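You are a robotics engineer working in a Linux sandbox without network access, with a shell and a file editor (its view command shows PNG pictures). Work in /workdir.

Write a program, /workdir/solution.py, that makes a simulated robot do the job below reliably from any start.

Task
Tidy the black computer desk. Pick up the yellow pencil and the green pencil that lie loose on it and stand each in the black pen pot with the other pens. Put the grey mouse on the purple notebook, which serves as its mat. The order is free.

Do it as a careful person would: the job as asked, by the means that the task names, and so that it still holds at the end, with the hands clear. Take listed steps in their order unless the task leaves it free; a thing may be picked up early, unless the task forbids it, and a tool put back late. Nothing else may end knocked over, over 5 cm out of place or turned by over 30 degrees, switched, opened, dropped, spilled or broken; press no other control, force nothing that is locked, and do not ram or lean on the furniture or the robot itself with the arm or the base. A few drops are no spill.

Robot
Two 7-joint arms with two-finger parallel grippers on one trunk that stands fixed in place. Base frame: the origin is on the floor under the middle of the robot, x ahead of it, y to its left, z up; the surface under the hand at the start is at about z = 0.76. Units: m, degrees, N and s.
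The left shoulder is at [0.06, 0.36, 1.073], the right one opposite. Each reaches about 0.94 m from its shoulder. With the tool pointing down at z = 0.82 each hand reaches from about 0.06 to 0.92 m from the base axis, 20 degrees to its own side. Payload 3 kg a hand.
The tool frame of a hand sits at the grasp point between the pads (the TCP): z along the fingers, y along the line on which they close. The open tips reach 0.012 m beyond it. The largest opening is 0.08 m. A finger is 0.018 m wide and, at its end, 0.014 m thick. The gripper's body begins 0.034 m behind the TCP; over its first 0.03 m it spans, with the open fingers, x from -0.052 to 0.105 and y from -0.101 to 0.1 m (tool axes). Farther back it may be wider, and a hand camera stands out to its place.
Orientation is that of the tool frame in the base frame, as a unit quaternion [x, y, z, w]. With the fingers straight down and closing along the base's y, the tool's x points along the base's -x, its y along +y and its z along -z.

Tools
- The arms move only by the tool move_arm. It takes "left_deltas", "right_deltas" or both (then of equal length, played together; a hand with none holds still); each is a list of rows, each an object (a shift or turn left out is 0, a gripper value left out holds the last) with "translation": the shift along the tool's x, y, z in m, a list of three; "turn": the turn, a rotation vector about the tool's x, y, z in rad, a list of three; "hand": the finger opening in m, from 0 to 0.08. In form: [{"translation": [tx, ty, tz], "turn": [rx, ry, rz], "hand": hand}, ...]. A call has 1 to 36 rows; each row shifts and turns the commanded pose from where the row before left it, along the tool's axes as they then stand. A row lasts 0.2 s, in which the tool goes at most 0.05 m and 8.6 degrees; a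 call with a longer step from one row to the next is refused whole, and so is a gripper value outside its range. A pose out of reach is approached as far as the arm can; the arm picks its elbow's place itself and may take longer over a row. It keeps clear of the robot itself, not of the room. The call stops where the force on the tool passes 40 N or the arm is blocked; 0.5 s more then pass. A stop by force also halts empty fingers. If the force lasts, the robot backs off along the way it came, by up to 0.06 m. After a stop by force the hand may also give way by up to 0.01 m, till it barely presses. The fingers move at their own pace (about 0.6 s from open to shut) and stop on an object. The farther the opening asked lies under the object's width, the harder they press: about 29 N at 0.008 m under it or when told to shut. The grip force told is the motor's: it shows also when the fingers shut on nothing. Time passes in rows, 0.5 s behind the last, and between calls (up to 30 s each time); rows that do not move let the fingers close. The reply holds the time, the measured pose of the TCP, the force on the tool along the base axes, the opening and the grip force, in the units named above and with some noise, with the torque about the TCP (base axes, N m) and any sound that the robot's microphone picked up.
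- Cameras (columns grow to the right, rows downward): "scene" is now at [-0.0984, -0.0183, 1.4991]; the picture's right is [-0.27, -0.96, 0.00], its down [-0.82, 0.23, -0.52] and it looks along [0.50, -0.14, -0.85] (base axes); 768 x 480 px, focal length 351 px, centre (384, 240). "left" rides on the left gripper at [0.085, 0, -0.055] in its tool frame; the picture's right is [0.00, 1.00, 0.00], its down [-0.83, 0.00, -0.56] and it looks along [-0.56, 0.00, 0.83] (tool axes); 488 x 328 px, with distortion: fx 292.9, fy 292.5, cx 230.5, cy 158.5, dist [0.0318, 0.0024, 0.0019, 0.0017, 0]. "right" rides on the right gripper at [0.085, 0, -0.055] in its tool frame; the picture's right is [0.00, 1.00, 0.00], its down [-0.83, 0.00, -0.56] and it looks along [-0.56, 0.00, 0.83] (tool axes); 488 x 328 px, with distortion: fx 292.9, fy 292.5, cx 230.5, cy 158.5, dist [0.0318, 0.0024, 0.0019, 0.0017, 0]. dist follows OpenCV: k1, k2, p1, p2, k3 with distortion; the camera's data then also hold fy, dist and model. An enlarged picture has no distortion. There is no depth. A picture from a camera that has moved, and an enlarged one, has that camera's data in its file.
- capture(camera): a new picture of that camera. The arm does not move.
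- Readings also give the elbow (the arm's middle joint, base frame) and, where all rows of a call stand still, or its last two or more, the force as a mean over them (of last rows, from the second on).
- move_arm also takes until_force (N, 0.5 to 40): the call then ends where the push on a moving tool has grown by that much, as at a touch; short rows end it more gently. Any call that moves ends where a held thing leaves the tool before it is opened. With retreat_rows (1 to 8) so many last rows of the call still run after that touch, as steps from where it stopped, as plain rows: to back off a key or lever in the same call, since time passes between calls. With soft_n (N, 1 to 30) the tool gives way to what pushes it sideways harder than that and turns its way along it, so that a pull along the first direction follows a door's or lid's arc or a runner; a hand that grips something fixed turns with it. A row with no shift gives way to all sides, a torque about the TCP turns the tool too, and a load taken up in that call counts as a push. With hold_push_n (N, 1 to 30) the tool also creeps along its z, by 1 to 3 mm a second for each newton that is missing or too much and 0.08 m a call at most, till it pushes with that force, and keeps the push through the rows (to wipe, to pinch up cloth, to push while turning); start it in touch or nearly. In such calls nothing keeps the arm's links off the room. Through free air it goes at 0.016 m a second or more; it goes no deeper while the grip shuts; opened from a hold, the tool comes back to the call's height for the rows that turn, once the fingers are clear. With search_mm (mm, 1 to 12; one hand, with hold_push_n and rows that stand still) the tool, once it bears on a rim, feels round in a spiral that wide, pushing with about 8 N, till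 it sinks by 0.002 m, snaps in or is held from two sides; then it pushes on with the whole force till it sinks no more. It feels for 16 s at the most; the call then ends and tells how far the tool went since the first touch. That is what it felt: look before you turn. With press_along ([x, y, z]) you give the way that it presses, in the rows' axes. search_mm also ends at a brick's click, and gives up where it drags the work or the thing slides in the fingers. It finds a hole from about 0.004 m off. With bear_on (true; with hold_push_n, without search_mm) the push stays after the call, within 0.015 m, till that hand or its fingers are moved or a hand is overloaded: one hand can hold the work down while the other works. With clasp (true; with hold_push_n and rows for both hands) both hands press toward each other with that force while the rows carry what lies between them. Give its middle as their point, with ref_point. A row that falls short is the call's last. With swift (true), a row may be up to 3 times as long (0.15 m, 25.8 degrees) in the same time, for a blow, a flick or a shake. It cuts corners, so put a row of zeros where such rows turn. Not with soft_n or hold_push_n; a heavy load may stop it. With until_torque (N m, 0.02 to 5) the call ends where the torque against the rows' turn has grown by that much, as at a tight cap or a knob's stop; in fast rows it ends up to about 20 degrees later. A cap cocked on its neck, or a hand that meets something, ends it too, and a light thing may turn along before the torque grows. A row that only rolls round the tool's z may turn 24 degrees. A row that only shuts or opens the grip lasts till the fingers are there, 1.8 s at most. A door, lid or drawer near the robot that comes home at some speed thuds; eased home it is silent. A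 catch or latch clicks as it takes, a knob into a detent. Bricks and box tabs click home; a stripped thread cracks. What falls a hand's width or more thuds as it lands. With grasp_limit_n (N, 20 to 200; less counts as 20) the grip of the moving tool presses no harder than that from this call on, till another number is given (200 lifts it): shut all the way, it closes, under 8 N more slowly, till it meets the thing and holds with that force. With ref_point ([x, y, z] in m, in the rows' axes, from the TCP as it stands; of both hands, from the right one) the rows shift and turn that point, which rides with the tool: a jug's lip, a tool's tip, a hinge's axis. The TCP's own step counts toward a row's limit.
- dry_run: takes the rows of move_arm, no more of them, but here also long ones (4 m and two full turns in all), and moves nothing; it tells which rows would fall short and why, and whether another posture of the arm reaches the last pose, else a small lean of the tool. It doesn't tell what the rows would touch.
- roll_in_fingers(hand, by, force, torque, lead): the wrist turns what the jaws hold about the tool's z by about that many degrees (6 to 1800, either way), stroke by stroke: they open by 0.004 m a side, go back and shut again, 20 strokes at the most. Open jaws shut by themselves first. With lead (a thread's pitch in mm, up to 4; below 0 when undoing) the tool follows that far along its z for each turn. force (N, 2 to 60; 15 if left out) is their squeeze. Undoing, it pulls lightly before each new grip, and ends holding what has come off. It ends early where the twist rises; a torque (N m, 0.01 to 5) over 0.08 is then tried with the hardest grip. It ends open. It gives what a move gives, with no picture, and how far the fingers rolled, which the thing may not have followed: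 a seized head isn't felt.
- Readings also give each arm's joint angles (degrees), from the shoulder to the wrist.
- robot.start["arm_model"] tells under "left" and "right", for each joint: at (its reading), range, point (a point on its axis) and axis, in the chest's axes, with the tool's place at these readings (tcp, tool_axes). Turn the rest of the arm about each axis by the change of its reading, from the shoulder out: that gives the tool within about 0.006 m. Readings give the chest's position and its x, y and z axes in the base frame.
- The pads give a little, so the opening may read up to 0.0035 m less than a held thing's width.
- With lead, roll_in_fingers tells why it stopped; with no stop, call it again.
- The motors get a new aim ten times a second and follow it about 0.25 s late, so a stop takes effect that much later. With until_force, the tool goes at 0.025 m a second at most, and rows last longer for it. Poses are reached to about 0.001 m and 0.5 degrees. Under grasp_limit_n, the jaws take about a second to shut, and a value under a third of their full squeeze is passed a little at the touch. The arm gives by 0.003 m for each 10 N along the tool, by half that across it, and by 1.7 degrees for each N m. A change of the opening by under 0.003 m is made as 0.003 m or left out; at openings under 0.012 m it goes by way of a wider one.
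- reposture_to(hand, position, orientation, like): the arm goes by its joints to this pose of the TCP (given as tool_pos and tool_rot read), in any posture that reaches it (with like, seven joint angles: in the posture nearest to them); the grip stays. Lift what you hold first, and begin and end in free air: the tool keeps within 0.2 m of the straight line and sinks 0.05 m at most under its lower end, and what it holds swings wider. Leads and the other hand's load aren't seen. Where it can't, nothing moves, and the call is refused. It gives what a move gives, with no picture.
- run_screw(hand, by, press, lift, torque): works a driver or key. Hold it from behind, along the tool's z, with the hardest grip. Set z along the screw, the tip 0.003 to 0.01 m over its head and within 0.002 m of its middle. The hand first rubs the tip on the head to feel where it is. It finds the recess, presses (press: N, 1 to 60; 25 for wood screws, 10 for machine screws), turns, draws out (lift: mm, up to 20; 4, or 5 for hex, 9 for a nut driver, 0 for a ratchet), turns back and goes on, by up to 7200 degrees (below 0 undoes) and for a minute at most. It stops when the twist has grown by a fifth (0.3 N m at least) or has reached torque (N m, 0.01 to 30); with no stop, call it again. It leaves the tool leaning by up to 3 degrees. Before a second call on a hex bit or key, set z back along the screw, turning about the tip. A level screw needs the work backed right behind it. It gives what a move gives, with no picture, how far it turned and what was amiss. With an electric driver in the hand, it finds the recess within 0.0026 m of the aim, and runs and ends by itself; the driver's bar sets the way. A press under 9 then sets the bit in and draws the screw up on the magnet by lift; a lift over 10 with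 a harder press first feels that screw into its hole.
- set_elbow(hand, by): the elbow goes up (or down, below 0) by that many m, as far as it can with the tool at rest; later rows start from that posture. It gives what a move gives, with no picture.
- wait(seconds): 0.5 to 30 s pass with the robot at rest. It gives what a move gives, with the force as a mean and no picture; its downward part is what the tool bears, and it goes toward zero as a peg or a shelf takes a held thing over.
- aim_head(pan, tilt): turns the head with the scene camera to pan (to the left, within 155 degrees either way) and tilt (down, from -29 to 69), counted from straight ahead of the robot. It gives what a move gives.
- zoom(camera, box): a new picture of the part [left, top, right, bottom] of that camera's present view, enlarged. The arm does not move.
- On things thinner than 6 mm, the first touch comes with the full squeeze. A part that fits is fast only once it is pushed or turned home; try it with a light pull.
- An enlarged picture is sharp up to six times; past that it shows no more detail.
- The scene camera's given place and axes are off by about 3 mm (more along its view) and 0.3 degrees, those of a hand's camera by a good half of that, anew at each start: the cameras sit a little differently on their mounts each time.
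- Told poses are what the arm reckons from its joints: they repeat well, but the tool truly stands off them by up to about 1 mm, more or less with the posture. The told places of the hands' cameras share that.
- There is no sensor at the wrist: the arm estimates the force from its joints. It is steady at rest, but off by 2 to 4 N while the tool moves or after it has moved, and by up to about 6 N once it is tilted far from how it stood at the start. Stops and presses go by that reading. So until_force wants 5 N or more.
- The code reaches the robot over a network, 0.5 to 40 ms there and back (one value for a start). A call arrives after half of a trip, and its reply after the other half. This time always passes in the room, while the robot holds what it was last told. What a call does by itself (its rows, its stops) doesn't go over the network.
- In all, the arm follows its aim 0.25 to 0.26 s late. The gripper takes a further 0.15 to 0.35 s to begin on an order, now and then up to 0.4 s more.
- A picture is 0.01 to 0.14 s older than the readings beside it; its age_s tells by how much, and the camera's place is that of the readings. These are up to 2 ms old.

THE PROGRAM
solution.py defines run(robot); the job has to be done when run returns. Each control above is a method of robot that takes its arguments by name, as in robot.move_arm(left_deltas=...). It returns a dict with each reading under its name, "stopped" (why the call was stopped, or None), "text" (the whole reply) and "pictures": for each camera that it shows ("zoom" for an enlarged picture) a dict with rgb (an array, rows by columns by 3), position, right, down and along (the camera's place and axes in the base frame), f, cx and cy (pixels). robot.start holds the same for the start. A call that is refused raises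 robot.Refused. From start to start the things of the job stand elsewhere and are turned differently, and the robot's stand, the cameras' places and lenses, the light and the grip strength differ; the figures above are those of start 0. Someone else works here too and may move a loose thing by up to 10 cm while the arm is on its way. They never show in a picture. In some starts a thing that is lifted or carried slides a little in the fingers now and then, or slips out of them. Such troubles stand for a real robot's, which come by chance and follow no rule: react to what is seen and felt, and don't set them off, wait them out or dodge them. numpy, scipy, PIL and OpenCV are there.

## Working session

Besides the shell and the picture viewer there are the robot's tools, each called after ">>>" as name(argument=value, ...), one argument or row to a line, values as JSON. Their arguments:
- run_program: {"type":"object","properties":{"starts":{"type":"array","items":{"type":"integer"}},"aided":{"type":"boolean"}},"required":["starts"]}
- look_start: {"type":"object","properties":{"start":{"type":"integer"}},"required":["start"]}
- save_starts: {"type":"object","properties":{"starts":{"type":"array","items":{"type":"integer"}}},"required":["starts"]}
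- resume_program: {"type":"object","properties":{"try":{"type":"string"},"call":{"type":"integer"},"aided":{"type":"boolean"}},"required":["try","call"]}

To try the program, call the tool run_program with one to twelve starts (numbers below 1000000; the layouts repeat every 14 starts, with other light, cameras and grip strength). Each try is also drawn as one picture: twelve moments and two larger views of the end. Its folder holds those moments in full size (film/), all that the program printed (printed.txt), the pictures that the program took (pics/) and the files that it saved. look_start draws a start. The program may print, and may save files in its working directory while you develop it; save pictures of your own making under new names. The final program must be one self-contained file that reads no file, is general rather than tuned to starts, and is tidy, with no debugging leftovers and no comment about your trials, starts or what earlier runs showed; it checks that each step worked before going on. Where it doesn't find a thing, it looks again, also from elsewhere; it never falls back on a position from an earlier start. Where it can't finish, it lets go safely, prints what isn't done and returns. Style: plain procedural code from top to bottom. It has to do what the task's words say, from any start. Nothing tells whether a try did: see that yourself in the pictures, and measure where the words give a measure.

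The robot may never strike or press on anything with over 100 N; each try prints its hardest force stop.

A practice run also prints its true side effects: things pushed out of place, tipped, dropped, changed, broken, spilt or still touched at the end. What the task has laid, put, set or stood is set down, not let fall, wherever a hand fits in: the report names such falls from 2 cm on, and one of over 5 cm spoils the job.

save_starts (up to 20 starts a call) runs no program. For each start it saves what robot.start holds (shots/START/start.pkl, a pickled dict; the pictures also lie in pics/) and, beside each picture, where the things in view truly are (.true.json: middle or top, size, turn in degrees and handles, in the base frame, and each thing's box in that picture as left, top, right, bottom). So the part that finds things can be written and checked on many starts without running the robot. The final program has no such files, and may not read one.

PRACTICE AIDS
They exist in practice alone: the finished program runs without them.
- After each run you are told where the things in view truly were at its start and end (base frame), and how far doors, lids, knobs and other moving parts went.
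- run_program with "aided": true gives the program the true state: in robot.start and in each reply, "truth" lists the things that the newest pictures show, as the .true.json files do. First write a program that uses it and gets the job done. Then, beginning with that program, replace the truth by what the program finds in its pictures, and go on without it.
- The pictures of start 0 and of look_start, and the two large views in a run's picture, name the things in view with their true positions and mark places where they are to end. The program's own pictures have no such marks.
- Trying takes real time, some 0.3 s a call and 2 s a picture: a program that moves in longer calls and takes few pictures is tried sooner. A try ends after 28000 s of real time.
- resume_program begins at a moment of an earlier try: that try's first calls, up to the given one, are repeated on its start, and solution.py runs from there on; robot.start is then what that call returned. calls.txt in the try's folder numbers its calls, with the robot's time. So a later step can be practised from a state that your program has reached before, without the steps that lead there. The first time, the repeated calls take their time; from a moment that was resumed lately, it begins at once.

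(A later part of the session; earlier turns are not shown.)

```bash
cd /workdir/dev; cat p0_head.py dbg.py p1_kin.py
```

```text
"""Tidy the desk: stand two pencils in the pen pot and put the mouse on the notebook."""
import cv2
import numpy as np
from scipy import ndimage, optimize
from scipy.spatial.transform import Rotation

SIDES = ("left", "right")
UP = np.array([0.0, 0.0, 1.0])

# Sizes of the furniture and of the things (m).
DESK_Z = 0.76
DESK_SIZE = np.array([0.56, 0.84])
SCREEN_ON_DESK = np.array([0.083, -0.12])     # from the desk's middle: to its back, to its left
SCREEN_WIDTH, SCREEN_BOTTOM, SCREEN_TOP = 0.442, DESK_Z + 0.065, DESK_Z + 0.344
SIZE = {"keyboard": np.array([0.135, 0.44, 0.026]),
        "notebook": np.array([0.21, 0.155, 0.013]),
        "mouse": np.array([0.112, 0.063, 0.038])}
PENCILS = ("yellow pencil", "green pencil")
PENCIL_LENGTH, PENCIL_RADIUS = 0.172, 0.004
POT_RADIUS, POT_BORE, POT_FLOOR, POT_RIM = 0.04, 0.036, DESK_Z + 0.004, DESK_Z + 0.098

# The hand, in tool axes.
CAMERA_AT = np.array([0.085, 0.0, -0.055])
CAMERA_AXES = np.array([[0.0, 1.0, 0.0], [-0.827, 0.0, -0.563], [-0.563, 0.0, 0.827]])
FINGERTIP, FINGER_HALF_WIDTH, WIDE_OPEN = 0.012, 0.009, 0.08
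HAND_BOXES = np.array([[[-0.021, -0.101, -0.065], [0.021, 0.101, -0.034]],
                       [[-0.031, -0.103, -0.100], [0.031, 0.103, -0.065]],
                       [[-0.055, -0.018, -0.085], [-0.031, 0.018, -0.044]],
                       [[0.074, -0.016, -0.086], [0.108, 0.016, -0.053]],
                       [[0.031, -0.008, -0.108], [0.074, 0.008, -0.074]]])

rng = np.random.default_rng(0)
arms = {}       # each arm's joint model
now = {}        # the robot's latest readings
world = {}      # what has been seen, by name


# ---------------------------------------------------------------- geometry

def norm(v):
    return np.linalg.norm(v, axis=-1)


def unit(v):
    v = np.asarray(v, float)
    return v / np.maximum(norm(v), 1e-9)[..., None]


def heading(yaw):
    """Level unit vectors at these angles (rad)."""
    yaw = np.asarray(yaw, float)
    return np.stack([np.cos(yaw), np.sin(yaw), np.zeros_like(yaw)], -1)


def yaw_of(v):
    return np.arctan2(v[..., 1], v[..., 0])


def turn(axis, angle):
    """Rotation matrices about these axes by these angles (rad)."""
    vectors = unit(axis) * np.asarray(angle, float)[..., None]
    return Rotation.from_rotvec(vectors.reshape(-1, 3)).as_matrix().reshape(vectors.shape + (3,))


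def swing(a, b):
    """The shortest rotations that take the unit vectors a to b."""
    axis = np.cross(a, b)
    return turn(axis, np.arctan2(norm(axis), np.sum(a * b, -1)))


def apply(rotation, v):
    return (rotation @ np.asarray(v, float)[..., None])[..., 0]


def grid(*values):
    """Every combination of these values, one to a row."""
    return np.stack(np.meshgrid(*values, indexing="ij"), -1).reshape(-1, len(values))


def into(frame, points):
    """Base-frame points in the axes of a thing that has a place and a yaw."""
    return (points - frame["at"]) @ turn(UP, frame["yaw"])


def out_of(frame, points):
    return frame["at"] + points @ turn(UP, frame["yaw"]).T


def box_distance(points, half):
    """Signed distance of points from a box that is centred on their origin."""
    over = np.abs(points) - half
    outside = np.maximum(over, 0)
    return np.sqrt(np.einsum("...i,...i", outside, outside)) + np.minimum(over.max(-1), 0)


def segment_distance(points, a, b):
    along = np.clip(np.sum((points - a) * (b - a), -1) / np.sum((b - a) ** 2, -1), 0, 1)
    return norm(points - a - along[..., None] * (b - a))


def box_points(low, high, spacing):
    """Points on the faces of a box."""
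    points = grid(*[np.linspace(a, b, int(np.ceil((b - a) / spacing)) + 1) for a, b in zip(low, high)])
    return points[np.any(np.isclose(points, low) | np.isclose(points, high), 1)]


def shortfall(value, wanted):
    """0 where the value is as large as wanted, growing to 1 where it is nil."""
    return np.maximum(1 - value / wanted, 0) ** 2


import pickle, time
KEPT=[]; TAG=['']; LOG=[]
def log(*a):
    LOG.append(' '.join(['[%.0f]'%now.get('time',0)]+[str(x) for x in a]))
def keep(camera,picture):
    KEPT.append({'tag':TAG[0],'camera':camera,'pic':{k:(v if k!='rgb' else cv2.imencode('.png',v)[1]) for k,v in picture.items()},'truth':now.get('truth'),'now':{k:v for k,v in now.items() if k not in('scene','truth','text','arm_model')},'world':pickle.loads(pickle.dumps({k:{a:b for a,b in v.items() if a not in('views',)} for k,v in world.items()}))})
    log('pic',len(KEPT)-1,camera,TAG[0])
def dump():
    pickle.dump(KEPT,open('kept.pkl','wb')); open('log.txt','w').write('\n'.join(LOG)+'\n')
# ---------------------------------------------------------------- the arms' kinematics

def learn_arms(start):
    chest = np.array(start["chest position"], float)
    axes = np.array(start["chest axes"], float)
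    for side in SIDES:
        model = start["arm_model"][side]
        joint_axes = unit(np.array(model["axis"]) @ axes)
        arms[side] = {"at": np.array(model["at"]), "range": np.array(model["range"]).T,
                      "point": chest + np.array(model["point"]) @ axes, "axis": joint_axes,
                      "cross": np.cross(np.eye(3), joint_axes[:, None]),
                      "tcp": chest + np.array(model["tcp"]) @ axes,
                      "tool": Rotation.from_matrix((np.array(model["tool_axes"]) @ axes).T).as_matrix()}


def shoulder(side):
    return arms[side]["point"][0]


def joints(side):
    return np.array(now[side + "_joint angles"], float)


def tool(side):
    return np.array(now[side + "_tool_pos"], float), Rotation.from_quat(now[side + "_tool_rot"]).as_matrix()


def forward(side, q):
    """Tool place, tool axes, joint points and joint axes for rows of joint angles."""
    arm = arms[side]
    angles = np.radians(q - arm["at"])
    rotation = np.tile(np.eye(3), (len(q), 1, 1))
    place = np.tile(arm["point"][0], (len(q), 1))
    links = np.diff(np.vstack([arm["point"], arm["tcp"]]), axis=0)
    points, axes = [], []
    for j, cross in enumerate(arm["cross"]):
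        points.append(place)
        axes.append(rotation @ arm["axis"][j])
        angle = angles[:, j, None, None]
        rotation = rotation @ (np.eye(3) + np.sin(angle) * cross + (1 - np.cos(angle)) * (cross @ cross))
        place = place + rotation @ links[j]
    return place, rotation @ arm["tool"], np.stack(points, 1), np.stack(axes, 1)


def inverse(side, places, rotations, q, rounds=12, relax=0.0):
    """Joint angles near q for these tool poses, whether they get there, and how freely the tool moves there.

    With relax, the spare joint motion is spent on getting away from the joints' limits.
    """
    low, high = arms[side]["range"]
    for step in range(rounds + 1):
        place, rotation, points, axes = forward(side, q)
        twist = 0.5 * np.cross(rotation, rotations, axis=1).sum(2)
        error = np.hstack([places - place, 0.3 * twist])
        jacobian = np.concatenate([np.cross(axes, place[:, None] - points), 0.3 * axes], 2)
        square = jacobian.transpose(0, 2, 1) @ jacobian
        if step == rounds:
            break
        ease = -relax * (step < rounds - 6) * ((2 * q - low - high) / (high - low)) ** 3
        wanted = error - apply(jacobian.transpose(0, 2, 1), ease)
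        change = ease + (jacobian @ np.linalg.solve(square + 3e-4 * np.eye(6), wanted[..., None]))[..., 0]
        change /= np.maximum(np.abs(change).max(1, keepdims=True) / 0.4, 1)
        q = np.clip(q + np.degrees(change), low + 4, high - 4)
    reached = (norm(error) < 0.002) & (np.sum(rotation * rotations, (1, 2)) > 2.9)
    return q, reached, np.sqrt(np.maximum(np.linalg.eigvalsh(square)[:, 0], 0))


def seed_postures(side, places):
    """Random elbow-up postures that point roughly at these places."""
    arm = arms[side]
    q = rng.uniform([-40, -40, -50, 60, -140, 20, -190], [40, 50, 50, 140, 140, 130, 100], (len(places), 7))
    ahead = np.c_[q[:, :1] * 0, q[:, 1:]]
    wrist = forward(side, ahead)[2][:, 4] - shoulder(side)
    bearing = np.angle(np.exp(1j * (yaw_of(places - shoulder(side)) - yaw_of(wrist))))
    q[:, 0] = np.degrees(bearing) * arm["axis"][0][2]
    return q


# ---------------------------------------------------------------- what the arms may hit

def hand_boxes(opening):
    """The hand with its fingers, as boxes in tool axes."""
    inner = opening / 2
    finger = np.array([[[-0.009, inner, -0.008], [0.009, inner + 0.014, FINGERTIP]],
                       [[-0.010, inner, -0.020], [0.010, inner + 0.020, -0.008]],
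                       [[-0.011, inner, -0.034], [0.011, inner + 0.026, -0.020]]])
    return np.concatenate([HAND_BOXES, finger, np.sort(finger * [1, -1, 1], axis=1)])


def hand_points(opening):
    return np.vstack([box_points(low, high, 0.036) for low, high in hand_boxes(opening)])


def arm_balls(side, q):
    """Balls that cover the arm from the upper arm to the flange, then coarse ones for the hand."""
    place, rotation, points, axes = forward(side, q)
    top, elbow, wrist = points[:, 2], points[:, 3], points[:, 4]
    forearm = unit(axes[:, 4] * np.sum(axes[:, 4] * (wrist - elbow), 1, keepdims=True))
    balls = [(top + t * (shoulder(side) - top), 0.07) for t in (0.55, 0.25)]
    balls += [(elbow + s * axes[:, 3], 0.07) for s in (-0.05, 0.05)]
    balls += [(wrist - t * forearm, 0.07) for t in (0.31, 0.23)]
    balls += [(wrist - t * forearm + s * axes[:, 5], r)
              for t, s, r in ((0.15, 0.03, 0.06), (0.15, -0.03, 0.06), (0.08, 0.06, 0.05), (0.08, -0.06, 0.05),
                              (0, 0.075, 0.055), (0, -0.075, 0.055), (0, 0, 0.06))]
    balls += [(place + rotation @ np.array(at), r)
              for at, r in (([0, 0, -0.245], 0.055), ([0, 0, -0.19], 0.06), ([0, 0, -0.135], 0.05),
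                            ([0, 0.055, -0.125], 0.035), ([0, -0.055, -0.125], 0.035),
                            ([0, 0.06, -0.06], 0.05), ([0, -0.06, -0.06], 0.05),
                            ([0, 0, -0.02], 0.05), ([0.08, 0, -0.07], 0.035))]
    return np.stack([centre for centre, _ in balls], 1), np.array([radius for _, radius in balls])


def solids(skip=()):
    """The things seen so far, as upright boxes: their frame and their half sizes."""
    boxes = []
    if "desk" in world:
        desk = world["desk"]
        for at, half in (([0.016, 0, 0.205], [0.022, 0.236, 0.155]), ([0.07, 0, 0.15], [0.04, 0.05, 0.15]),
                         ([0.05, 0, 0], [0.11, 0.135, 0.014])):
            boxes.append(({"at": out_of(desk, np.r_[SCREEN_ON_DESK, 0] + at), "yaw": desk["yaw"]}, np.array(half)))
    for name, size in SIZE.items():
        if name in world and name not in skip:
            boxes.append((world[name], size * [0.5, 0.5, 1]))
    return boxes


def thing_gap(points, skip=()):
    """Distance of points from the things on the desk."""
    gap = np.ones(points.shape[:-1])
    for frame, half in solids(skip):
        gap = np.minimum(gap, box_distance(into(frame, points), half))
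    if "pot" in world and "pot" not in skip:
        offset = points - world["pot"]["at"]
        beside, above = norm(offset[..., :2]), offset[..., 2]
        flare = POT_RADIUS + np.clip(above - 0.07, 0, 0.03)
        gap = np.minimum(gap, box_distance(np.stack([beside, above], -1), np.stack([flare, flare * 0 + 0.18], -1)))
    for name in PENCILS:
        if name in world and name not in skip:
            gap = np.minimum(gap, segment_distance(points, *world[name]["ends"]) - PENCIL_RADIUS)
    return gap


def room_gap(side, points):
    """How far points lie inside the space that is taken as free: over the desk, round it, and on the way to it."""
    if "desk" not in world:
        near = 0.3 - norm((points - shoulder(side))[..., :2])
        return np.maximum(near, points[..., 2] - SCREEN_TOP - 0.04)
    flat = points * [1, 1, 0]
    desk = into(world["desk"], points)[..., :2]
    around = -box_distance(desk + [0.15, 0], DESK_SIZE / 2 + [0.2, 0.28])
    between = 0.3 - segment_distance(flat, shoulder(side) * [1, 1, 0], world["desk"]["at"] * [1, 1, 0])
    return np.minimum(np.maximum(around, between), points[..., 2] - DESK_Z)


def arm_gap(side, q, skip=()):
    """The arm's clearance from the room, the things on the desk, and the rest of the robot."""
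    centres, radii = arm_balls(side, q)
    links, sizes = centres[:, :-4], radii[:-4]
    gap = np.minimum(np.min(thing_gap(links, skip) - sizes, 1), np.min(room_gap(side, links) - sizes, 1) + 0.015)
    other = SIDES[side == "left"]
    other_centres, other_radii = arm_balls(other, joints(other)[None])
    squares = norm(centres)[..., None] ** 2 + norm(other_centres[0]) ** 2 - 2 * centres @ other_centres[0].T
    gap = np.minimum(gap, np.min(np.sqrt(np.abs(squares)) - radii[:, None] - other_radii, (1, 2)) - 0.03)
    posts = [(shoulder(other), 0.13, 0), (np.array([-0.1, 0, 1.55]), 0.09, 0), (shoulder(side), 0.115, 8)]
    for top, radius, first in posts:
        to_post = segment_distance(centres[:, first:], top, top * [1, 1, 0]) - radii[first:] - radius
        gap = np.minimum(gap, to_post.min(1))
    to_upper_arm = norm(centres[:, -7:, None] - centres[:, None, :2]) - radii[-7:, None] - radii[:2]
    return np.minimum(gap, to_upper_arm.min((1, 2)))


def placed(places, rotations, points):
    """Points given in tool axes, in the base frame for each tool pose."""
    return places[..., None, :] + points @ np.swapaxes(rotations, -1, -2)


def hand_gap(places, rotations, points, skip=()):
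    return thing_gap(placed(places, rotations, points), skip).min(-1)


# ---------------------------------------------------------------- planning

def postures_for(side, chains, skip=(), limit=60, seeds=14):
    """Ways for one arm to run through chains of tool poses, the best first.

    chains holds the places and the rotations (chain, pose, ...) and a cost for each chain.
    A way is (cost, chain, posture at the chain's first pose).
    """
    places, rotations, costs = chains
    wrists = places - 0.207 * rotations[..., 2]
    costs = np.where(norm(wrists - shoulder(side)).max(1) < 0.8, costs, np.inf)
    order = np.argsort(costs)[:np.isfinite(costs).sum()]
    low, high = arms[side]["range"]
    for first in range(0, min(len(order), 4 * limit), limit):
        chain = np.repeat(order[first:first + limit], seeds)
        q = seed_postures(side, places[chain, -1])
        q[::seeds] = joints(side)
        q, good, _ = inverse(side, places[chain, -1], rotations[chain, -1], q, 36, 0.15)
        cost = np.zeros(len(q))
        for k in reversed(range(places.shape[1])):
            q, chain, cost = q[good], chain[good], cost[good]
            if not len(q):
                break
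            q, good, freedom = inverse(side, places[chain, k], rotations[chain, k], q, 6)
            gap, play = arm_gap(side, q, skip), np.minimum(q - low, high - q).min(1)
            good &= (gap > 0.008) & (play > 7) & (freedom > 0.02)
            cost = np.maximum(cost, 3 * shortfall(gap, 0.05) + 2 * shortfall(play, 30) + 2 * shortfall(freedom, 0.07))
        else:
            if good.any():
                q, chain, cost = q[good], chain[good], cost[good]
                cost += costs[chain] + np.abs(q - joints(side)).max(1) / 300
                cost += np.sum((q[:, [1, 2, 4]] / [120, 120, 200]) ** 2, 1)
                return [(cost[i], chain[i], q[i]) for i in np.argsort(cost)]
    return []


def subdivide(knots, parts):
    """Paths (path, knot, ...) with each leg cut into parts."""
    share = np.arange(parts)[:, None] / parts
    legs = knots[:, :-1, None] * (1 - share) + knots[:, 1:, None] * share
    return np.concatenate([legs.reshape(len(knots), -1, knots.shape[-1]), knots[:, -1:]], 1)


def path_costs(side, paths, load):
    """The least clearance of joint paths, and their cost. A load is best kept low and over the desk."""
    count, length = paths.shape[:2]
    q = paths.reshape(-1, 7)
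    skip = (load["name"],) if load else ()
    place, rotation = forward(side, q)[:2]
    points = hand_points(now[side + "_width"])
    points = placed(place, rotation, np.vstack([points, load["points"]]) if load else points)
    gap = np.minimum(arm_gap(side, q, skip), thing_gap(points, skip).min(1))
    gap = np.minimum(gap, room_gap(side, points[:, ::3]).min(1)).reshape(count, length)
    steps = norm(np.diff(place.reshape(count, length, 3), axis=1)) + norm(np.diff(paths, axis=1)) / 600
    rate = 1 + 12 * shortfall(gap, 0.03 if load else 0.05)
    if load:
        middle = place + rotation @ load["points"].mean(0)
        off_desk = box_distance(into(world["desk"], middle)[:, :2], DESK_SIZE / 2 - 0.09)
        rate += (12 * (middle[:, 2] - DESK_Z) + 40 * np.maximum(off_desk, 0)).reshape(count, length)
    return gap, np.sum(steps * (rate[:, 1:] + rate[:, :-1]) / 2, 1)


def plan_path(side, goal, load=None):
    """Postures that lead clear of everything from the present one to the goal, or None."""
    start = joints(side)
    knots = 3 * int(np.clip(np.abs(goal - start).max() / 50 + 1, 2, 4))
    share = np.linspace(0, 1, knots + 1)
    line = start + share[:, None] * (goal - start)
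    line_places, line_rotations = forward(side, line)[:2]
    if load and "up" in load:
        line_rotations = swing(line_rotations @ load["up"], UP) @ line_rotations
    ends = line_places[[0, -1]]
    end_gaps = path_costs(side, line[None, [0, -1]], load)[0][0]
    along = np.linspace(0, 1, 3 * knots + 1)
    needed = np.minimum(0.014, np.minimum(end_gaps[0] - 0.004 + 0.1 * along, end_gaps[1] - 0.004 + 0.1 * (1 - along)))
    if not load:
        gap = path_costs(side, subdivide(line[None], 3), load)[0][0]
        if gap.min() > min(0.04, end_gaps.min() - 0.003) and np.all(gap > needed):
            return line[knots // 3::knots // 3] if np.abs(goal - start).max() > 60 else line[-1:]
    best, best_cost = None, np.inf
    vias = ends[0] + np.array([[1 / 3], [2 / 3]]) * (ends[1] - ends[0])
    spread = min(0.04 + 0.15 * norm(ends[1] - ends[0]) + np.abs(goal - start).max() / 3000, 0.15)
    for scale in (1, 0.7, 0.45, 0.25):
        tries = vias + rng.normal(0, spread * scale, (40, 2, 3)) * rng.uniform(0, 1.3, (40, 1, 3))
        tries[0] = vias
        corners = np.concatenate([np.tile(ends[0], (40, 1, 1)), tries, np.tile(ends[1], (40, 1, 1))], 1)
        places = subdivide(corners, knots // 3).reshape(-1, 3)
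        q, reached, _ = inverse(side, places, np.tile(line_rotations, (40, 1, 1)), np.tile(line, (40, 1)), 8)
        paths = q.reshape(40, knots + 1, 7)
        paths[:, 0], paths[:, -1] = start, goal
        gaps, costs = path_costs(side, subdivide(paths, 3), load)
        blocked = np.maximum(needed - gaps, 0).sum(1)
        costs += 100 * (blocked > 0) + 1000 * blocked + 100 * (np.abs(np.diff(paths, axis=1)).max((1, 2)) > 55)
        if costs.min() < best_cost:
            best, best_cost, vias = paths[costs.argmin()], costs.min(), tries[costs.argmin()]
    return best[1:] if best_cost < 100 else None
```

```bash
cd /workdir/dev; cat p2_move.py p3_see.py p5_look.py
```

```text
# ---------------------------------------------------------------- moving

def call(action, **arguments):
    """Run one of the robot's controls and note its readings."""
    reply = action(**arguments)
    now.update({key: value for key, value in reply.items() if key != "pictures"})
    return reply


def glide(robot, side, poses, step=0.02, **options):
    """Move the tool in straight lines through these poses. Returns why it stopped early, or None."""
    place, rotation = tool(side)
    rows = []
    for next_place, next_rotation in poses:
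        twist = Rotation.from_matrix(rotation.T @ next_rotation).as_rotvec()
        count = int(np.ceil(max(norm(next_place - place) / step, norm(twist) / min(6 * step, 0.13), 1e-6)))
        for i in range(count):
            axes = rotation @ Rotation.from_rotvec(twist * i / count).as_matrix()
            rows.append({"translation": ((next_place - place) @ axes / count).tolist(),
                         "turn": (twist / count).tolist()})
        place, rotation = next_place, next_rotation
    for first in range(0, len(rows), 36):
        stopped = call(robot.move_arm, **{side + "_deltas": rows[first:first + 36]}, **options)["stopped"]
        if stopped:
            return stopped
    return None


def shift(robot, side, offset, step=0.02, **options):
    place, rotation = tool(side)
    return glide(robot, side, [(place + offset, rotation)], step, **options)


def set_fingers(robot, side, opening, **options):
    call(robot.move_arm, **{side + "_deltas": [{"hand": float(opening)}, {}, {}]}, **options)
    return now[side + "_width"]


def follow(robot, side, path):
    """Go through these postures. False where the arm refuses, is stopped or ends up otherwise than planned."""
    for q in path:
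        place, rotation = forward(side, q[None])[:2]
        try:
            reply = call(robot.reposture_to, hand=side, position=place[0].tolist(), like=q.tolist(),
                         orientation=Rotation.from_matrix(rotation[0]).as_quat().tolist())
        except robot.Refused as refusal:
            log("refused", q.round(), refusal)  #DBG
            return False
        if reply["stopped"] or np.abs(joints(side) - q).max() > 20:
            log("follow off", q.round(), joints(side), reply["stopped"])  #DBG
            return False
    return True


def holds(side, load):
    return now[side + "_width"] > load["width"] / 2


def go_to(robot, side, chains, load=None, skip=()):
    """Bring the tool to the first pose of the best chain that can be run. Returns that chain's number, or None."""
    tried = []
    for _, chain, goal in postures_for(side, chains, skip):
        if any(np.abs(goal - other).max() < 20 for other in tried):
            continue
        tried.append(goal)
        path = plan_path(side, goal, load)
        log("path", side, goal.round(), None if path is None else len(path))  #DBG
        if path is not None and follow(robot, side, path):
            return chain
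        if len(tried) == 5 or load and not holds(side, load):
            break
    return None


def rest_pose(side, bearing):
    place = shoulder(side) + 0.33 * heading(bearing) + [0, 0, 0.19]
    return place, turn(UP, bearing) @ np.diag([-1.0, 1.0, -1.0])


def draw_back(robot, side):
    """Before anything is known of the room: draw the hand up and back along its own arm."""
    place, rotation = tool(side)
    bearing = yaw_of(place - shoulder(side))
    glide(robot, side, [(rest_pose(side, bearing)[0], rotation)], 0.04)


def rest(robot, side):
    """Fold the arm up by its own shoulder, out of the head camera's view and the other arm's way."""
    outward = np.sign(shoulder(side)[1])
    poses = [rest_pose(side, outward * bearing) for bearing in (0.15, -0.2, 0.6)]
    if norm(tool(side)[0] - poses[0][0]) < 0.02:
        return True
    places, rotations = (np.array(part)[:, None] for part in zip(*poses))
    return go_to(robot, side, (places, rotations, np.arange(3.0))) is not None


# ---------------------------------------------------------------- pictures

def camera_axes(picture):
    return np.array([picture["right"], picture["down"], picture["along"]], float)


def project(picture, points):
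    """Pixel places (column, row) of base-frame points; far outside the picture for points it cannot show."""
    local = (points - picture["position"]) @ camera_axes(picture).T
    depth = np.maximum(local[..., 2], 1e-3)
    x, y = np.clip(local[..., 0] / depth, -3, 3), np.clip(local[..., 1] / depth, -3, 3)
    k1, k2, p1, p2, k3 = picture.get("dist", np.zeros(5))
    r = np.minimum(x * x + y * y, 2)
    gain = 1 + r * (k1 + r * (k2 + r * k3))
    x, y = x * gain + 2 * p1 * x * y + p2 * (r + 2 * x * x), y * gain + p1 * (r + 2 * y * y) + 2 * p2 * x * y
    pixels = np.stack([picture["cx"] + picture["f"] * x, picture["cy"] + picture.get("fy", picture["f"]) * y], -1)
    return np.where(local[..., 2:] > 0.01, pixels - 0.5, -1e4)


def rays(picture, pixels):
    matrix = np.array([[picture["f"], 0, picture["cx"]], [0, picture.get("fy", picture["f"]), picture["cy"]], [0, 0, 1]])
    flat = cv2.undistortPoints(np.reshape(pixels, (-1, 1, 2)) + 0.5, matrix, np.array(picture.get("dist", np.zeros(5))))
    return unit(np.c_[flat[:, 0], np.ones(len(flat))] @ camera_axes(picture))


def at_height(picture, points, z):
    """Where the lines of sight through these points meet the height z."""
    sight = points - picture["position"]
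    return picture["position"] + sight * ((z - picture["position"][2]) / sight[..., 2:])


def sample(picture, image, points):
    """The values of an image of the picture's size at base-frame points; 0 outside it."""
    pixels = project(picture, points).astype(np.float32).reshape(-1, 2)
    count = len(pixels)
    pixels = np.pad(pixels, ((0, -count % 1024), (0, 0))).reshape(-1, 1024, 2)
    values = cv2.remap(np.asarray(image, np.float32), pixels, None, cv2.INTER_LINEAR)
    return values.reshape((-1,) + image.shape[2:])[:count].reshape(points.shape[:-1] + image.shape[2:])


def in_view(picture, points, border=0):
    pixels = project(picture, points)
    return np.all((pixels >= border) & (pixels <= np.array(picture["rgb"].shape[1::-1]) - 1 - border), -1)


def blur(image, sigma):
    return cv2.GaussianBlur(np.asarray(image, np.float32), (0, 0), sigma)


def ramp(value, low, high):
    return np.clip((value - low) / (high - low), 0, 1)


def hsv(rgb):
    """Hue (degrees), saturation and value (0 to 1)."""
    return np.moveaxis(cv2.cvtColor(np.asarray(rgb, np.float32) / 255, cv2.COLOR_RGB2HSV), -1, 0)


def hue_near(hue, middle, width):
    return ramp(np.abs((hue - middle + 180) % 360 - 180), 1.25 * width, 0.75 * width)


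def refine(score, start, steps):
    """Climb from start to the nearest peak of a score."""
    start = np.asarray(start, float)
    result = optimize.minimize(lambda x: -score(x), start, method="Nelder-Mead",
                               options={"initial_simplex": np.vstack([start, start + np.diag(steps)]),
                                        "xatol": 1e-4, "fatol": 1e-4})
    return result.x, -result.fun


def posed(poses, points):
    """Points of a thing's own frame in the base frame, for each pose (x, y, yaw) of the thing."""
    poses = np.asarray(poses, float)
    return placed(poses * [1, 1, 0], turn(UP, poses[..., 2]), points)


def outline(half, count):
    """Points round a rectangle, and the outward normals there."""
    t = (np.arange(count) + 0.5) / count * 2 - 1
    one = np.ones(count)
    points = np.vstack([np.c_[one, t], np.c_[-one, t], np.c_[t, one], np.c_[t, -one]])
    return points * half, np.trunc(points)


# ---------------------------------------------------------------- finding the desk by its monitor

def find_desk(picture):
    """The desk's middle and yaw, from the violet screen that stands on it, or None."""
    hue, saturation, value = hsv(blur(picture["rgb"], 1))
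    violet = hue_near(hue, 249, 15) * ramp(saturation, 0.2, 0.35) * ramp(value, 0.15, 0.25)
    labels, count = ndimage.label(ndimage.binary_opening(violet > 0.5, iterations=2))
    if not count:
        return None
    pixels = np.argwhere(labels == 1 + np.argmax(np.bincount(labels.ravel())[1:]))[:, ::-1]
    sight = rays(picture, pixels.mean(0))[0]
    middle = np.array([0, (SCREEN_BOTTOM + SCREEN_TOP) / 2])
    if len(pixels) < 500 or sight[2] > -0.1:
        return None
    edge, normals = outline(np.array([SCREEN_WIDTH, SCREEN_TOP - SCREEN_BOTTOM]) / 2, 14)

    def contrast(poses, image, reach):
        inner, outer = (sample(picture, image, posed(poses, np.c_[np.zeros(len(edge)), middle + edge + s * normals]))
                        for s in (-reach, reach))
        return np.mean(inner * (1 - outer), -1)

    guess = at_height(picture, picture["position"] + sight, middle[1])
    offsets = np.arange(-0.24, 0.25, 0.02)
    poses = np.r_[guess[:2], yaw_of(sight)] + grid(offsets, offsets, np.radians(np.arange(-75, 76, 5)))
    scores = contrast(poses, blur(violet, 2), 0.02)
    fits = []
    for pose in poses[np.argsort(-scores)[:6]]:
        for reach in (0.012, 0.005):
            image = blur(violet, 0.5 * reach * picture["f"] / norm(guess - picture["position"]))
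            pose, score = refine(lambda x: contrast(x, image, reach), pose, [reach, reach, 3 * reach])
        fits.append((score, *pose))
    score, *pose = max(fits)
    log("desk", np.round(pose, 3), round(score, 2))  #DBG
    if score < 0.42:
        return None
    return {"at": posed(pose, np.array([[*-SCREEN_ON_DESK, DESK_Z]]))[0], "yaw": pose[2]}


# ---------------------------------------------------------------- looking

def camera_now(robot, camera):
    """A camera's data as it stands, without taking a picture."""
    data = dict(robot.start["pictures"][camera])
    if camera == "scene":
        return now.get("scene", data)
    place, rotation = tool(camera)
    data["position"] = place + rotation @ CAMERA_AT
    data["right"], data["down"], data["along"] = CAMERA_AXES @ rotation.T
    return data


def capture(robot, camera):
    picture = call(robot.capture, camera=camera)["pictures"][camera]
    if camera == "scene":
        now["scene"] = picture
    keep(camera, picture)  #DBG
    return picture


def enlarge(robot, camera, points):
    """An enlarged picture of the part of a camera's view that holds these points."""
    data = camera_now(robot, camera)
    full = np.array(data["rgb"].shape[1::-1])
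    pixels = np.clip(project(data, points), 0, full)
    size = full * np.clip(np.max(np.ptp(pixels, axis=0) / full), 1 / 6, 0.98)
    corner = np.clip((pixels.min(0) + pixels.max(0) - size) / 2, 0, full - size)
    box = np.r_[corner, corner + size].astype(int).tolist()
    picture = call(robot.zoom, camera=camera, box=box)["pictures"]["zoom"]
    keep(camera, picture)  #DBG
    return picture


def surroundings(place, reach, height=0.0):
    """Points round a place on the desk, from the desk's top up to a height."""
    ring = place * [1, 1, 0] + reach * heading(np.arange(8) * np.pi / 4)
    return np.vstack([ring + DESK_Z * UP, ring + (DESK_Z + height) * UP])


def hidden(eyes, target):
    """Whether the monitor stands between these eyes and the target."""
    if "desk" not in world:
        return np.zeros(eyes.shape[:-1], bool)
    frame, half = solids()[0]
    sight = target + np.linspace(0.05, 1, 40)[:, None] * (eyes[..., None, :] - target)
    return box_distance(into(frame, sight), half).min(-1) < 0.012


def view_poses(target, eyes, costs):
    """One-pose chains that put a hand's camera at one of these places, looking at the target."""
    costs = np.where(hidden(eyes, target), np.inf, costs)
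    rolls = np.arange(12) * np.pi / 6
    along = np.repeat(unit(target - eyes), len(rolls), 0)
    right = apply(swing(-UP, along), heading(np.tile(rolls, len(eyes))))
    rotations = np.stack([right, np.cross(along, right), along], -1) @ CAMERA_AXES
    places = np.repeat(eyes, len(rolls), 0) - rotations @ CAMERA_AT
    gap = hand_gap(places, rotations, hand_points(WIDE_OPEN))
    gap = np.minimum(gap, thing_gap(places - 0.2 * rotations[..., 2]) - 0.06)
    costs = np.repeat(costs, len(rolls)) + 3 * shortfall(gap, 0.06) + 0.6 * (1 + rotations[:, 2, 2])
    return places[:, None], rotations[:, None], np.where(gap > 0.02, costs, np.inf)


def eyes_around(target, distances, leans, bearings):
    """Places above a target, and each one's distance, lean from upright and bearing."""
    choice = grid(distances, leans, bearings)
    lean = choice[:, 1:2]
    return target + choice[:, :1] * (np.sin(lean) * heading(choice[:, 2]) + np.cos(lean) * UP), choice


def look_down(robot, side, target, distance):
    """Bring a hand's camera above the target. False where it cannot get there."""
    eyes, choice = eyes_around(target, distance * np.array([1, 1.25, 1.6]), [0.05, 0.3, 0.55, 0.8], np.arange(8) * np.pi / 4)
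    costs = 2.5 * choice[:, 1] + choice[:, 0] / distance
    return go_to(robot, side, view_poses(target, eyes, costs)) is not None


def look_aslant(robot, side, target, distance, lean, before):
    """Bring a hand's camera to a view of the target at about that lean, unlike the views from the places before."""
    eyes, choice = eyes_around(target, distance * np.array([1, 1.2]), lean * np.array([0.7, 1, 1.3]), np.arange(18) * np.pi / 9)
    apart = np.min([norm(unit(eyes - target) - unit(eye - target)) for eye in before], 0)
    costs = 3 * np.abs(choice[:, 1] - lean) + choice[:, 0] / distance + 10 * shortfall(apart, 0.7)
    return go_to(robot, side, view_poses(target, eyes, np.where(apart > 0.25, costs, np.inf))) is not None


def face(robot, target):
    """Turn the head to a place."""
    sight = target - camera_now(robot, "scene")["position"]
    tilt = np.degrees(np.arctan2(-sight[2], norm(sight[:2])))
    call(robot.aim_head, pan=float(np.clip(np.degrees(yaw_of(sight)), -150, 150)), tilt=float(np.clip(tilt, 0, 68)))
    return capture(robot, "scene")


def nearest_side(place):
    return sorted(SIDES, key=lambda side: norm(shoulder(side) - place))
```

```bash
cd /workdir/dev; cat p4_find.py; cat off.py t6.py x_collect.py
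```

```text
# ---------------------------------------------------------------- finding things in pictures

def prepare(picture):
    """Add to a picture its colours with the cast taken out, and the part that neither robot nor monitor hides."""
    rgb = blur(picture["rgb"], 0.7)
    _, saturation, value = hsv(rgb)
    grey = (saturation < 0.22) & (value > 0.1) & (value < 0.85)
    cast = np.median(rgb[grey] / rgb[grey].mean(1, keepdims=True), 0) if grey.mean() > 0.05 else 1
    picture["colour"] = rgb / cast
    picture["hsv"] = hsv(picture["colour"])
    picture["light"] = np.log(picture["colour"].mean(2) + 12)
    clear = np.ones(rgb.shape[:2], np.uint8)
    corners = grid(*[[-1, 1]] * 3)
    shapes = [out_of(solids()[0][0], corners * solids()[0][1])] if "desk" in world else []
    for side in SIDES:
        shapes += [placed(*tool(side), (high + low + corners * (high - low)) / 2)
                   for low, high in hand_boxes(now[side + "_width"])]
        centres, radii = arm_balls(side, joints(side)[None])
        base = [(shoulder(side) - drop * UP, 0.09) for drop in (0, 0.08, 0.16, 0.24)]
        shapes += [centre + radius * unit(grid(*[[-1, 0, 1]] * 3)) for centre, radius in [*zip(centres[0], radii[:-4]), *base]]
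    for shape in shapes:
        if np.all((shape - picture["position"]) @ picture["along"] > 0.011):
            cv2.fillConvexPoly(clear, cv2.convexHull(project(picture, shape).astype(np.int32)), 0)
    picture["clear"] = clear.astype(np.float32)
    return picture


def likeness(picture, colour):
    """How much each pixel looks like a colour, from 0 to 1."""
    hue, saturation, value = picture["hsv"]
    if colour == "white":
        return ramp(saturation, 0.25, 0.15) * ramp(value / np.median(value), 1.4, 1.9)
    if colour == "black":
        return ramp(saturation, 0.45, 0.3) * ramp(value / np.median(value), 0.95, 0.5)
    middle, width, least = {"yellow pencil": (53, 14, 0.3), "green pencil": (112, 24, 0.2), "purple": (284, 26, 0.1),
                            "red": (2, 16, 0.4), "blue": (219, 15, 0.35)}[colour]
    return hue_near(hue, middle, width) * ramp(saturation, 0.7 * least, 1.3 * least) * ramp(value, 0.08, 0.16)


def pixel_size(picture, place):
    return norm(place - picture["position"]) / picture["f"]


def desk_map(height, cell, margin=0.05):
    """A grid of points over the desk."""
    half = DESK_SIZE / 2 + margin
    x, y = (np.arange(-h, h, cell) for h in half)
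    return out_of(world["desk"], grid(x, y, [height])).reshape(len(x), len(y), 3)


def best_matches(picture, image, points, weights, cell, count, turns):
    """The poses (x, y, yaw) on the desk at which weighted points of a thing gather most of an image."""
    places = desk_map(points[0, 2] - DESK_Z, cell)
    flat = cv2.resize(sample(picture, image, desk_map(points[0, 2] - DESK_Z, cell / 2)), places.shape[1::-1],
                      interpolation=cv2.INTER_AREA)
    reach = int(norm(points[:, :2]).max() / cell) + 2
    scores = []
    for yaw in turns:
        kernel = np.zeros((2 * reach + 1,) * 2, np.float32)
        cells = np.round((points @ turn(UP, yaw).T)[:, :2] / cell).astype(int) + reach
        np.add.at(kernel, tuple(cells.T), weights)
        scores.append(cv2.filter2D(flat, -1, kernel, borderType=cv2.BORDER_CONSTANT))
    best, which = np.max(scores, 0), np.argmax(scores, 0)
    peaks = np.argwhere((best == ndimage.maximum_filter(best, int(0.04 / cell))) & (best > 0))
    peaks = peaks[np.argsort(-best[tuple(peaks.T)])[:count]]
    return [np.r_[places[i, j, :2], world["desk"]["yaw"] + turns[which[i, j]]] for i, j in peaks]


def level(points, height):
    return np.c_[points, np.full(len(points), DESK_Z + height)]


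def as_thing(pose):
    return {"at": np.r_[pose[:2], DESK_Z], "yaw": pose[2]}


def find_notebook(picture):
    half, top = SIZE["notebook"][:2] / 2, SIZE["notebook"][2]
    evidence = (2 * likeness(picture, "purple") - 1) * picture["clear"]
    inside = grid(np.linspace(-0.95, 0.95, 20), np.linspace(-0.95, 0.95, 15)) * half
    edge, normals = outline(half, 16)
    points = level(np.vstack([inside, edge - 0.004 * normals, edge + 0.004 * normals]), top)
    weights = np.r_[np.ones(len(inside)), np.full(len(edge), 1.5), np.full(len(edge), -1.5)]
    weights /= np.abs(weights).sum()
    for pose in best_matches(picture, evidence, points, weights, 0.006, 1, np.radians(np.arange(0, 180, 5))):
        soft = blur(evidence, 0.003 / pixel_size(picture, as_thing(pose)["at"]))
        pose, score = refine(lambda x: sample(picture, soft, posed(x, points)) @ weights, pose, [0.005, 0.005, 0.05])
        if score > 0.45:
            return as_thing(pose) | {"score": score}
    return None


def find_keyboard(picture, guess=None):
    """The keyboard: a light frame round a field of keys. With a guess, only that is refined."""
    half = SIZE["keyboard"][:2] / 2
    edge, normals = outline(half - 0.008, 24)
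    edge = edge + 0.008 * normals
    rise = 0.014 + 0.04 * edge[:, 0]
    if guess:
        poses = [np.r_[guess["at"][:2], guess["yaw"]]]
    else:
        scale = pixel_size(picture, world["desk"]["at"])
        detail = blur(np.abs(picture["light"] - blur(picture["light"], 0.004 / scale)).clip(0, 0.2), 0.004 / scale)
        inside = grid(np.linspace(-0.9, 0.9, 8), np.linspace(-0.97, 0.97, 24)) * half
        points = level(np.vstack([inside, edge + 0.018 * normals]), 0.02)
        weights = np.r_[np.ones(len(inside)) / len(inside), -0.7 * np.ones(len(edge)) / len(edge)]
        poses = best_matches(picture, (detail - 0.03) * picture["clear"], points, weights, 0.005, 1, np.radians(np.arange(-90, 90, 3)))

    def contrast(pose, reach):
        pairs = posed(pose, np.vstack([level(edge + s * normals, rise) for s in (-reach, reach)])).reshape(pose.shape[:-1] + (2, -1, 3))
        light, clear = sample(picture, picture["light"], pairs), sample(picture, picture["clear"], pairs).min(-2)
        return np.sum(np.clip((light[..., 0, :] - light[..., 1, :]) / 0.4, -0.3, 1) * clear, -1) / len(edge)

    for pose in poses:
        near = pose + grid(np.arange(-0.015, 0.016, 0.003), np.arange(-0.015, 0.016, 0.003), np.arange(-0.04, 0.05, 0.02))
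        pose = near[np.argmax(contrast(near, 0.003))]
        pose, score = refine(lambda x: contrast(x, 0.002), pose, [0.002, 0.002, 0.01])
        if score > (0.1 if guess else 0.25):
            return as_thing(pose) | {"score": score}
    return None


def mouse_outline(sight=-UP):
    """The mouse's outline as seen along a line of sight, carried to the height of its waist, and its normals."""
    angles = np.arange(48) * np.pi / 24
    normals = heading(angles)[:, :2]
    x = np.array([-0.056, -0.052, -0.046, -0.034, -0.02, -0.005, 0.032, 0.044, 0.051, 0.056])
    y = np.array([0.002, 0.015, 0.023, 0.030, 0.0315, 0.0305, 0.027, 0.023, 0.016, 0.002])
    waist = np.c_[np.r_[x, x], np.r_[y, -y]]
    lean = -sight[:2] / sight[2]
    shape = np.vstack([waist * scale + [shift, 0] + lean * rise
                       for scale, shift, rise in ((0.95, 0, -0.01), (1, 0, 0), (0.8, -0.003, 0.014), (0.35, -0.012, 0.025))])
    hull = cv2.convexHull(shape.astype(np.float32), clockwise=False)[:, 0].astype(float)
    sides = np.roll(hull, -1, 0) - hull
    run = np.r_[0, np.cumsum(norm(sides))]
    stations = angles / (2 * np.pi) * run[-1]
    index = np.searchsorted(run, stations, "right") - 1
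    along = unit(sides[index])
    return hull[index] + along * (stations - run[index])[:, None], along[:, ::-1] * [1, -1]


def find_mouse(picture, floor=0.0):
    """The mouse, lying on something that high above the desk: a smooth grey oval with a dark wheel."""
    _, saturation, value = picture["hsv"]
    grey = picture["light"] - 1.2 * ramp(saturation, 0.12, 0.3)
    height = floor + 0.012
    edge, normals = mouse_outline()
    inside = np.vstack([edge * 0.8, edge * 0.5])
    points = level(np.vstack([inside, edge + 0.008 * normals, edge + 0.014 * normals]), height + 0.006)
    weights = np.r_[np.ones(len(inside)), -np.ones(len(inside))]
    relative = np.clip(grey - np.median(picture["light"]), -0.2, 0.9) * picture["clear"]

    def fit(pose, reach):
        sight = (as_thing(pose)["at"] - picture["position"]) @ turn(UP, pose[2])
        edge, normals = mouse_outline(sight)
        pairs = posed(pose, level(np.vstack([edge - reach * normals, edge + reach * normals]), height)).reshape(2, -1, 3)
        light, clear = sample(picture, grey, pairs), sample(picture, picture["clear"], pairs).min(0)
        return np.mean(np.tanh((light[0] - light[1]) / 0.4) * clear)

    def looks(pose):
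        """How dark the wheel is against the shell, and how even the shell is."""
        shell = posed(pose, level(grid(np.linspace(-0.04, 0, 9), np.linspace(-0.014, 0.014, 7)), floor + 0.034))
        wheel = posed(pose, level(grid(np.linspace(0.022, 0.036, 5), [-0.002, 0, 0.002]), floor + 0.03))
        shell = sample(picture, grey, shell)
        return np.median(shell) - np.percentile(sample(picture, picture["light"], wheel), 20), np.std(shell)

    fits = []
    for start in best_matches(picture, relative, points, weights, 0.004, 4, np.radians(np.arange(0, 180, 10))):
        for flip in (0, np.pi):
            pose, _ = refine(lambda x: fit(x, 0.006), start + [0, 0, flip], [0.005, 0.005, 0.15])
            pose, score = refine(lambda x: fit(x, 0.0025), pose, [0.002, 0.002, 0.05])
            wheel, uneven = looks(pose)
            fits.append((score + 0.3 * np.clip(wheel, 0, 0.6) - 2 * max(uneven - 0.12, 0), *pose))
    if fits and max(fits)[0] > 0.5:
        return as_thing(np.array(max(fits)[1:])) | {"score": max(fits)[0]}
    return None


def trace_pencil(picture, name, a, b):
    """Follow a pencil's paint near the line from a to b. Gives its first and last place and its share of the way."""
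    paint = likeness(picture, name) * picture["clear"]
    for half_width in (0.011, 0.007, 0.007):
        axis = unit(b - a)
        across = unit(np.cross(axis, (a + b) / 2 - picture["position"]))
        s = np.arange(-0.06, norm(b - a) + 0.06, 0.0005)
        t = np.linspace(-half_width, half_width, 41)
        strip = sample(picture, paint, a + s[:, None, None] * axis + t[:, None] * across)
        width = strip.sum(1) * (t[1] - t[0])
        on = (width > 0.0025) & (width < 0.0125)
        labels, count = ndimage.label(ndimage.binary_closing(ndimage.binary_opening(on, np.ones(6)), np.ones(50)))
        if not count:
            return None
        on &= labels == 1 + np.argmax(np.bincount(labels)[1:])
        offset = strip[on] @ t / strip[on].sum(1)
        line = np.polyfit(s[on], offset, 1, w=np.minimum(width[on], 0.008) ** 2)
        a, b = (a + end * axis + np.polyval(line, end) * across for end in s[on][[0, -1]])
    return a, b, np.sum(on) * 0.0005 / max(norm(b - a), 1e-3)


def find_pencil(picture, name, height=PENCIL_RADIUS):
    """The ends of a pencil's paint, the eraser's side first, as if it lay level at that height."""
    along = np.linspace(-0.066, 0.066, 45)
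    points = level(grid(along, [0, -0.011, 0.011]), height)
    weights = np.tile([1, -0.7, -0.7], len(along)) / len(along)
    paint = likeness(picture, name) * picture["clear"]
    for pose in best_matches(picture, paint, points, weights, 0.003, 3, np.radians(np.arange(0, 180, 3))):
        found = trace_pencil(picture, name, *posed(pose, level(np.array([[-0.069, 0], [0.069, 0]]), height)))
        if not found or not 0.1 < norm(found[1] - found[0]) < 0.175 or found[2] < 0.7:
            continue
        ends = np.array(found[:2])
        outward = unit(ends - ends[::-1])
        beyond = ends[:, None] + outward[:, None] * np.linspace(0.016, 0.022, 5)[:, None]
        colour = sample(picture, picture["colour"], beyond)
        pink = np.mean(colour[..., 0] - colour[..., 1:].max(-1), 1)
        return ends if pink[0] > pink[1] else ends[::-1]
    return None


def ring_score(picture, centres):
    """How clearly the pot's rim and foot show in a picture, for these places of its middle."""
    scale = pixel_size(picture, centres.reshape(-1, 3)[0] + 0.1 * UP)
    light = blur(picture["light"], max(0.0004 / scale, 0.5))
    radial = heading(np.arange(60) * np.pi / 30)
    tangent = np.cross(UP, radial)
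    total = 0
    for radius, z, weight in ((POT_RADIUS, POT_RIM - 0.001, 1), (POT_RADIUS - 0.003, POT_RIM, 0.7), (POT_RADIUS, DESK_Z + 0.002, 0.4)):
        ring = centres[..., None, :] * [1, 1, 0] + radius * radial + z * UP
        across, along = (np.abs(sample(picture, light, ring + step) - sample(picture, light, ring - step))
                         for step in (0.001 * radial, 0.001 * tangent))
        total = total + weight * np.mean(np.tanh((across - along) / 0.1), -1)
    return total


def fit_pot(pictures, guess, reach):
    """The pot's middle within reach of a guess, and how clearly it shows."""
    for cell in (0.002, 0.0005):
        offsets = np.arange(-reach, reach + 1e-6, cell)
        centres = guess + grid(offsets, offsets, [0])
        scores = np.mean([ring_score(picture, centres) for picture in pictures], 0)
        guess, reach = centres[np.argmax(scores)], 0.003
    return guess, scores.max()


def spot_pot(picture):
    """Roughly where the pot is, by the red of its pens, or None."""
    places = desk_map(0, 0.01, 0)
    red = likeness(picture, "red")
    scale = pixel_size(picture, world["desk"]["at"])
    column = places[:, :, None] + np.linspace(0.01, 0.135, 8)[:, None] * UP
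    scores = np.sqrt(sample(picture, blur(red, 0.015 / scale), column)).mean(-1)
    return places[np.unravel_index(np.argmax(scores), scores.shape)] if scores.max() > 0.15 else None


import sys,pickle,json,time,numpy as np
def load(parts):
    G={'log':print}
    exec(compile(''.join(open('dev/'+p).read() for p in parts),'sol','exec'),G); return G
def truth(s):
    seen={}
    for k in [x for x in range(s%14,400,14)]:
      for c in ['scene','left','right']:
        try: T=json.load(open(f'shots/{k}/pics/000_{c}.true.json'))['things']
        except Exception: continue
        for t in T: seen[(t['name'],tuple(np.round(t['centre'],2)))]=t
    return list(seen.values())
import cv2,glob
def kept(d):
    K=pickle.load(open(d+'/kept.pkl','rb'))
    for k in K: k['pic']['rgb']=cv2.imdecode(k['pic']['rgb'],1)
    return K
def bgr(k): return np.ascontiguousarray(k['pic']['rgb'][...,::-1])
from tile import tile
from off import *
G=load(['p0_head.py','p1_kin.py','p2_move.py','p3_see.py','p4_find.py']); G['log']=lambda *a:0; globals().update(G)
D=sorted(glob.glob('runs/009_*')+glob.glob('runs/010_*'))
def setup(d,K):
    s=int(d.split('start')[1]); learn_arms(pickle.load(open(f'shots/{s}/start.pkl','rb'))); world.clear()
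    world['desk']=find_desk([k for k in K if k['tag']=='head'][0]['pic']); return truth(s)
def use(k): now.update(k['now']); return prepare(k['pic'])
def err(f,t,off,mod):
    if f is None: return 'None'
    e=(f['at'][:2]-t['centre'][:2])*1000; a=(np.degrees(f['yaw'])-t['yaw']-off+mod/2)%mod-mod/2
    return '(%.0f %.0f %.0f° s%.2f)'%(e[0],e[1],a,f['score'])
def perr(e,T):
    if e is None: return 'None'
    ax=unit(e[1]-e[0]); c=e.mean(0)-0.006*ax
    t=min([t for t in T if t['name']=='pencil'],key=lambda t:norm(c-t['centre'])); x=(c-t['centre'])*1000
    return '(%.0f %.0f %.0f° L%.0f)'%(x[0],x[1],(np.degrees(yaw_of(ax))-t['yaw']+180)%360-180,norm(e[1]-e[0])*1000)
if __name__=='__main__':
  for d in D:
    K=kept(d); T=setup(d,K); g=lambda n:[t for t in T if t['name']==n][0]; o=[d[-2:]]
    for k in K:
        if k['tag'] not in sys.argv[1:]: continue
        p=use(k); t0=time.time()
        if k['tag'] in('head','half','notebook'): o.append('nb'+err(find_notebook(p),g('notebook'),90,180))
        if k['tag'] in('head','half'): o.append('kb'+err(find_keyboard(p),g('keyboard'),90,180))
        if k['tag'] in('head','half','mouse'): o.append('m'+err(find_mouse(p),g('computer mouse'),90,360))
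        for n in PENCILS:
            if k['tag'] in('head','half',n): o.append(n[0]+perr(find_pencil(p,n),T))
        if k['tag']=='yellow pencil':
            t=g('keyboard'); o.append('kb'+err(find_keyboard(p,{'at':np.array(t['centre'])+[0.007,-0.006,0],'yaw':np.radians(t['yaw']+91)}),t,90,180))
        if k['tag'] in('head',):
            x=spot_pot(p); o.append('pot'+str(None if x is None else ((x-g('pen pot')['centre'])[:2]*1000).round()))
    print(' '.join(o),'%.1fs'%(time.time()-t0))
def take_truth():
    for t in now.get('truth',[]):
        c=np.array(t['centre']); y=np.radians(t['yaw']); at=np.r_[c[:2],DESK_Z]
        if t['name']=='pen pot': world['pot']={'at':at}
        if t['name']=='keyboard': world['keyboard']={'at':at,'yaw':y+np.pi/2}
        if t['name']=='notebook': world['notebook']={'at':at,'yaw':y+np.pi/2}
        if t['name']=='computer mouse': world['mouse']={'at':at,'yaw':y+np.pi/2}
        if t['name']=='pencil':
            n=PENCILS[int(into(world['desk'],c)[1]>0.2)]
            world[n]={'ends':c+np.outer([-0.086,0.086],heading(y))}
def run(robot):
    try: run2(robot)
    finally: dump()
def run2(robot):
    now.update(robot.start); learn_arms(robot.start)
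    for s in SIDES: draw_back(robot,s)
    TAG[0]='first'; p=capture(robot,'scene')
    d=find_desk(p)
    if d is None:
        print('no desk'); d={'at':posed([0.44,-0.847,-0.785],np.array([[*-SCREEN_ON_DESK,DESK_Z]]))[0],'yaw':-0.785}
    world['desk']=d; take_truth()
    for s in SIDES: rest(robot,s)
    TAG[0]='head'; p=face(robot,d['at']); d=find_desk(p) or d; world['desk']=d; take_truth()
    for y in (-0.2,0.2):
        TAG[0]='half'; enlarge(robot,'scene',out_of(d,grid([-0.3,0.3],[y-0.25,y+0.25],[0.])));take_truth()
    if 'mouse' not in world: world['mouse']={'at':np.array([0.173,-0.74,0.76]),'yaw':np.radians(92)}
    pot=world['pot']['at']; side=nearest_side(pot)[0]; T=pot+0.11*UP
    TAG[0]='potscene'; enlarge(robot,'scene',surroundings(pot,0.07,0.19))
    eyes=[]
    for i in range(4):
        ok=look_down(robot,side,T,0.27) if i==0 else look_aslant(robot,side,T,0.27,0.6,eyes)
        if not ok: print('no view',i); continue
        TAG[0]='pot'; p=enlarge(robot,side,surroundings(pot,0.06,0.18)); eyes.append(p['position']); log('eye',unit(p['position']-T).round(2))
    for name in ('mouse','yellow pencil','green pencil','notebook'):
        if name not in world: print('missing',name); continue
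        c=world[name]['ends'].mean(0) if name in PENCILS else world[name]['at']
        s=nearest_side(c)[0]
        if s!=side: rest(robot,side); side=s
        if look_down(robot,side,c,0.26):
            TAG[0]=name; p=capture(robot,side); log('eye',name,unit(p['position']-c).round(2))
            if name!='notebook' and look_aslant(robot,side,c,0.26,0.5,[p['position']]): capture(robot,side)
        else: print('no view',name)
    print('END',now['time'])
```

```bash
cd /workdir; time PYTHONPATH=dev python3 dev/t6.py mouse notebook 2>&1 | tail -20; time PYTHONPATH=dev python3 dev/t6.py 'yellow pencil' 'green pencil' 2>&1 | tail -20
```

```text
Traceback (most recent call last):
  File "/workdir/dev/t6.py", line 1, in <module>
    from off import *
  File "/workdir/dev/off.py", line 13, in <module>
    import cv2,glob
ModuleNotFoundError: No module named 'cv2'
Traceback (most recent call last):
  File "/workdir/dev/t6.py", line 1, in <module>
    from off import *
  File "/workdir/dev/off.py", line 13, in <module>
    import cv2,glob
ModuleNotFoundError: No module named 'cv2'
real	0m0.089s
user	0m0.123s
sys	0m0.024s

real	0m0.085s
user	0m0.125s
sys	0m0.016s
```

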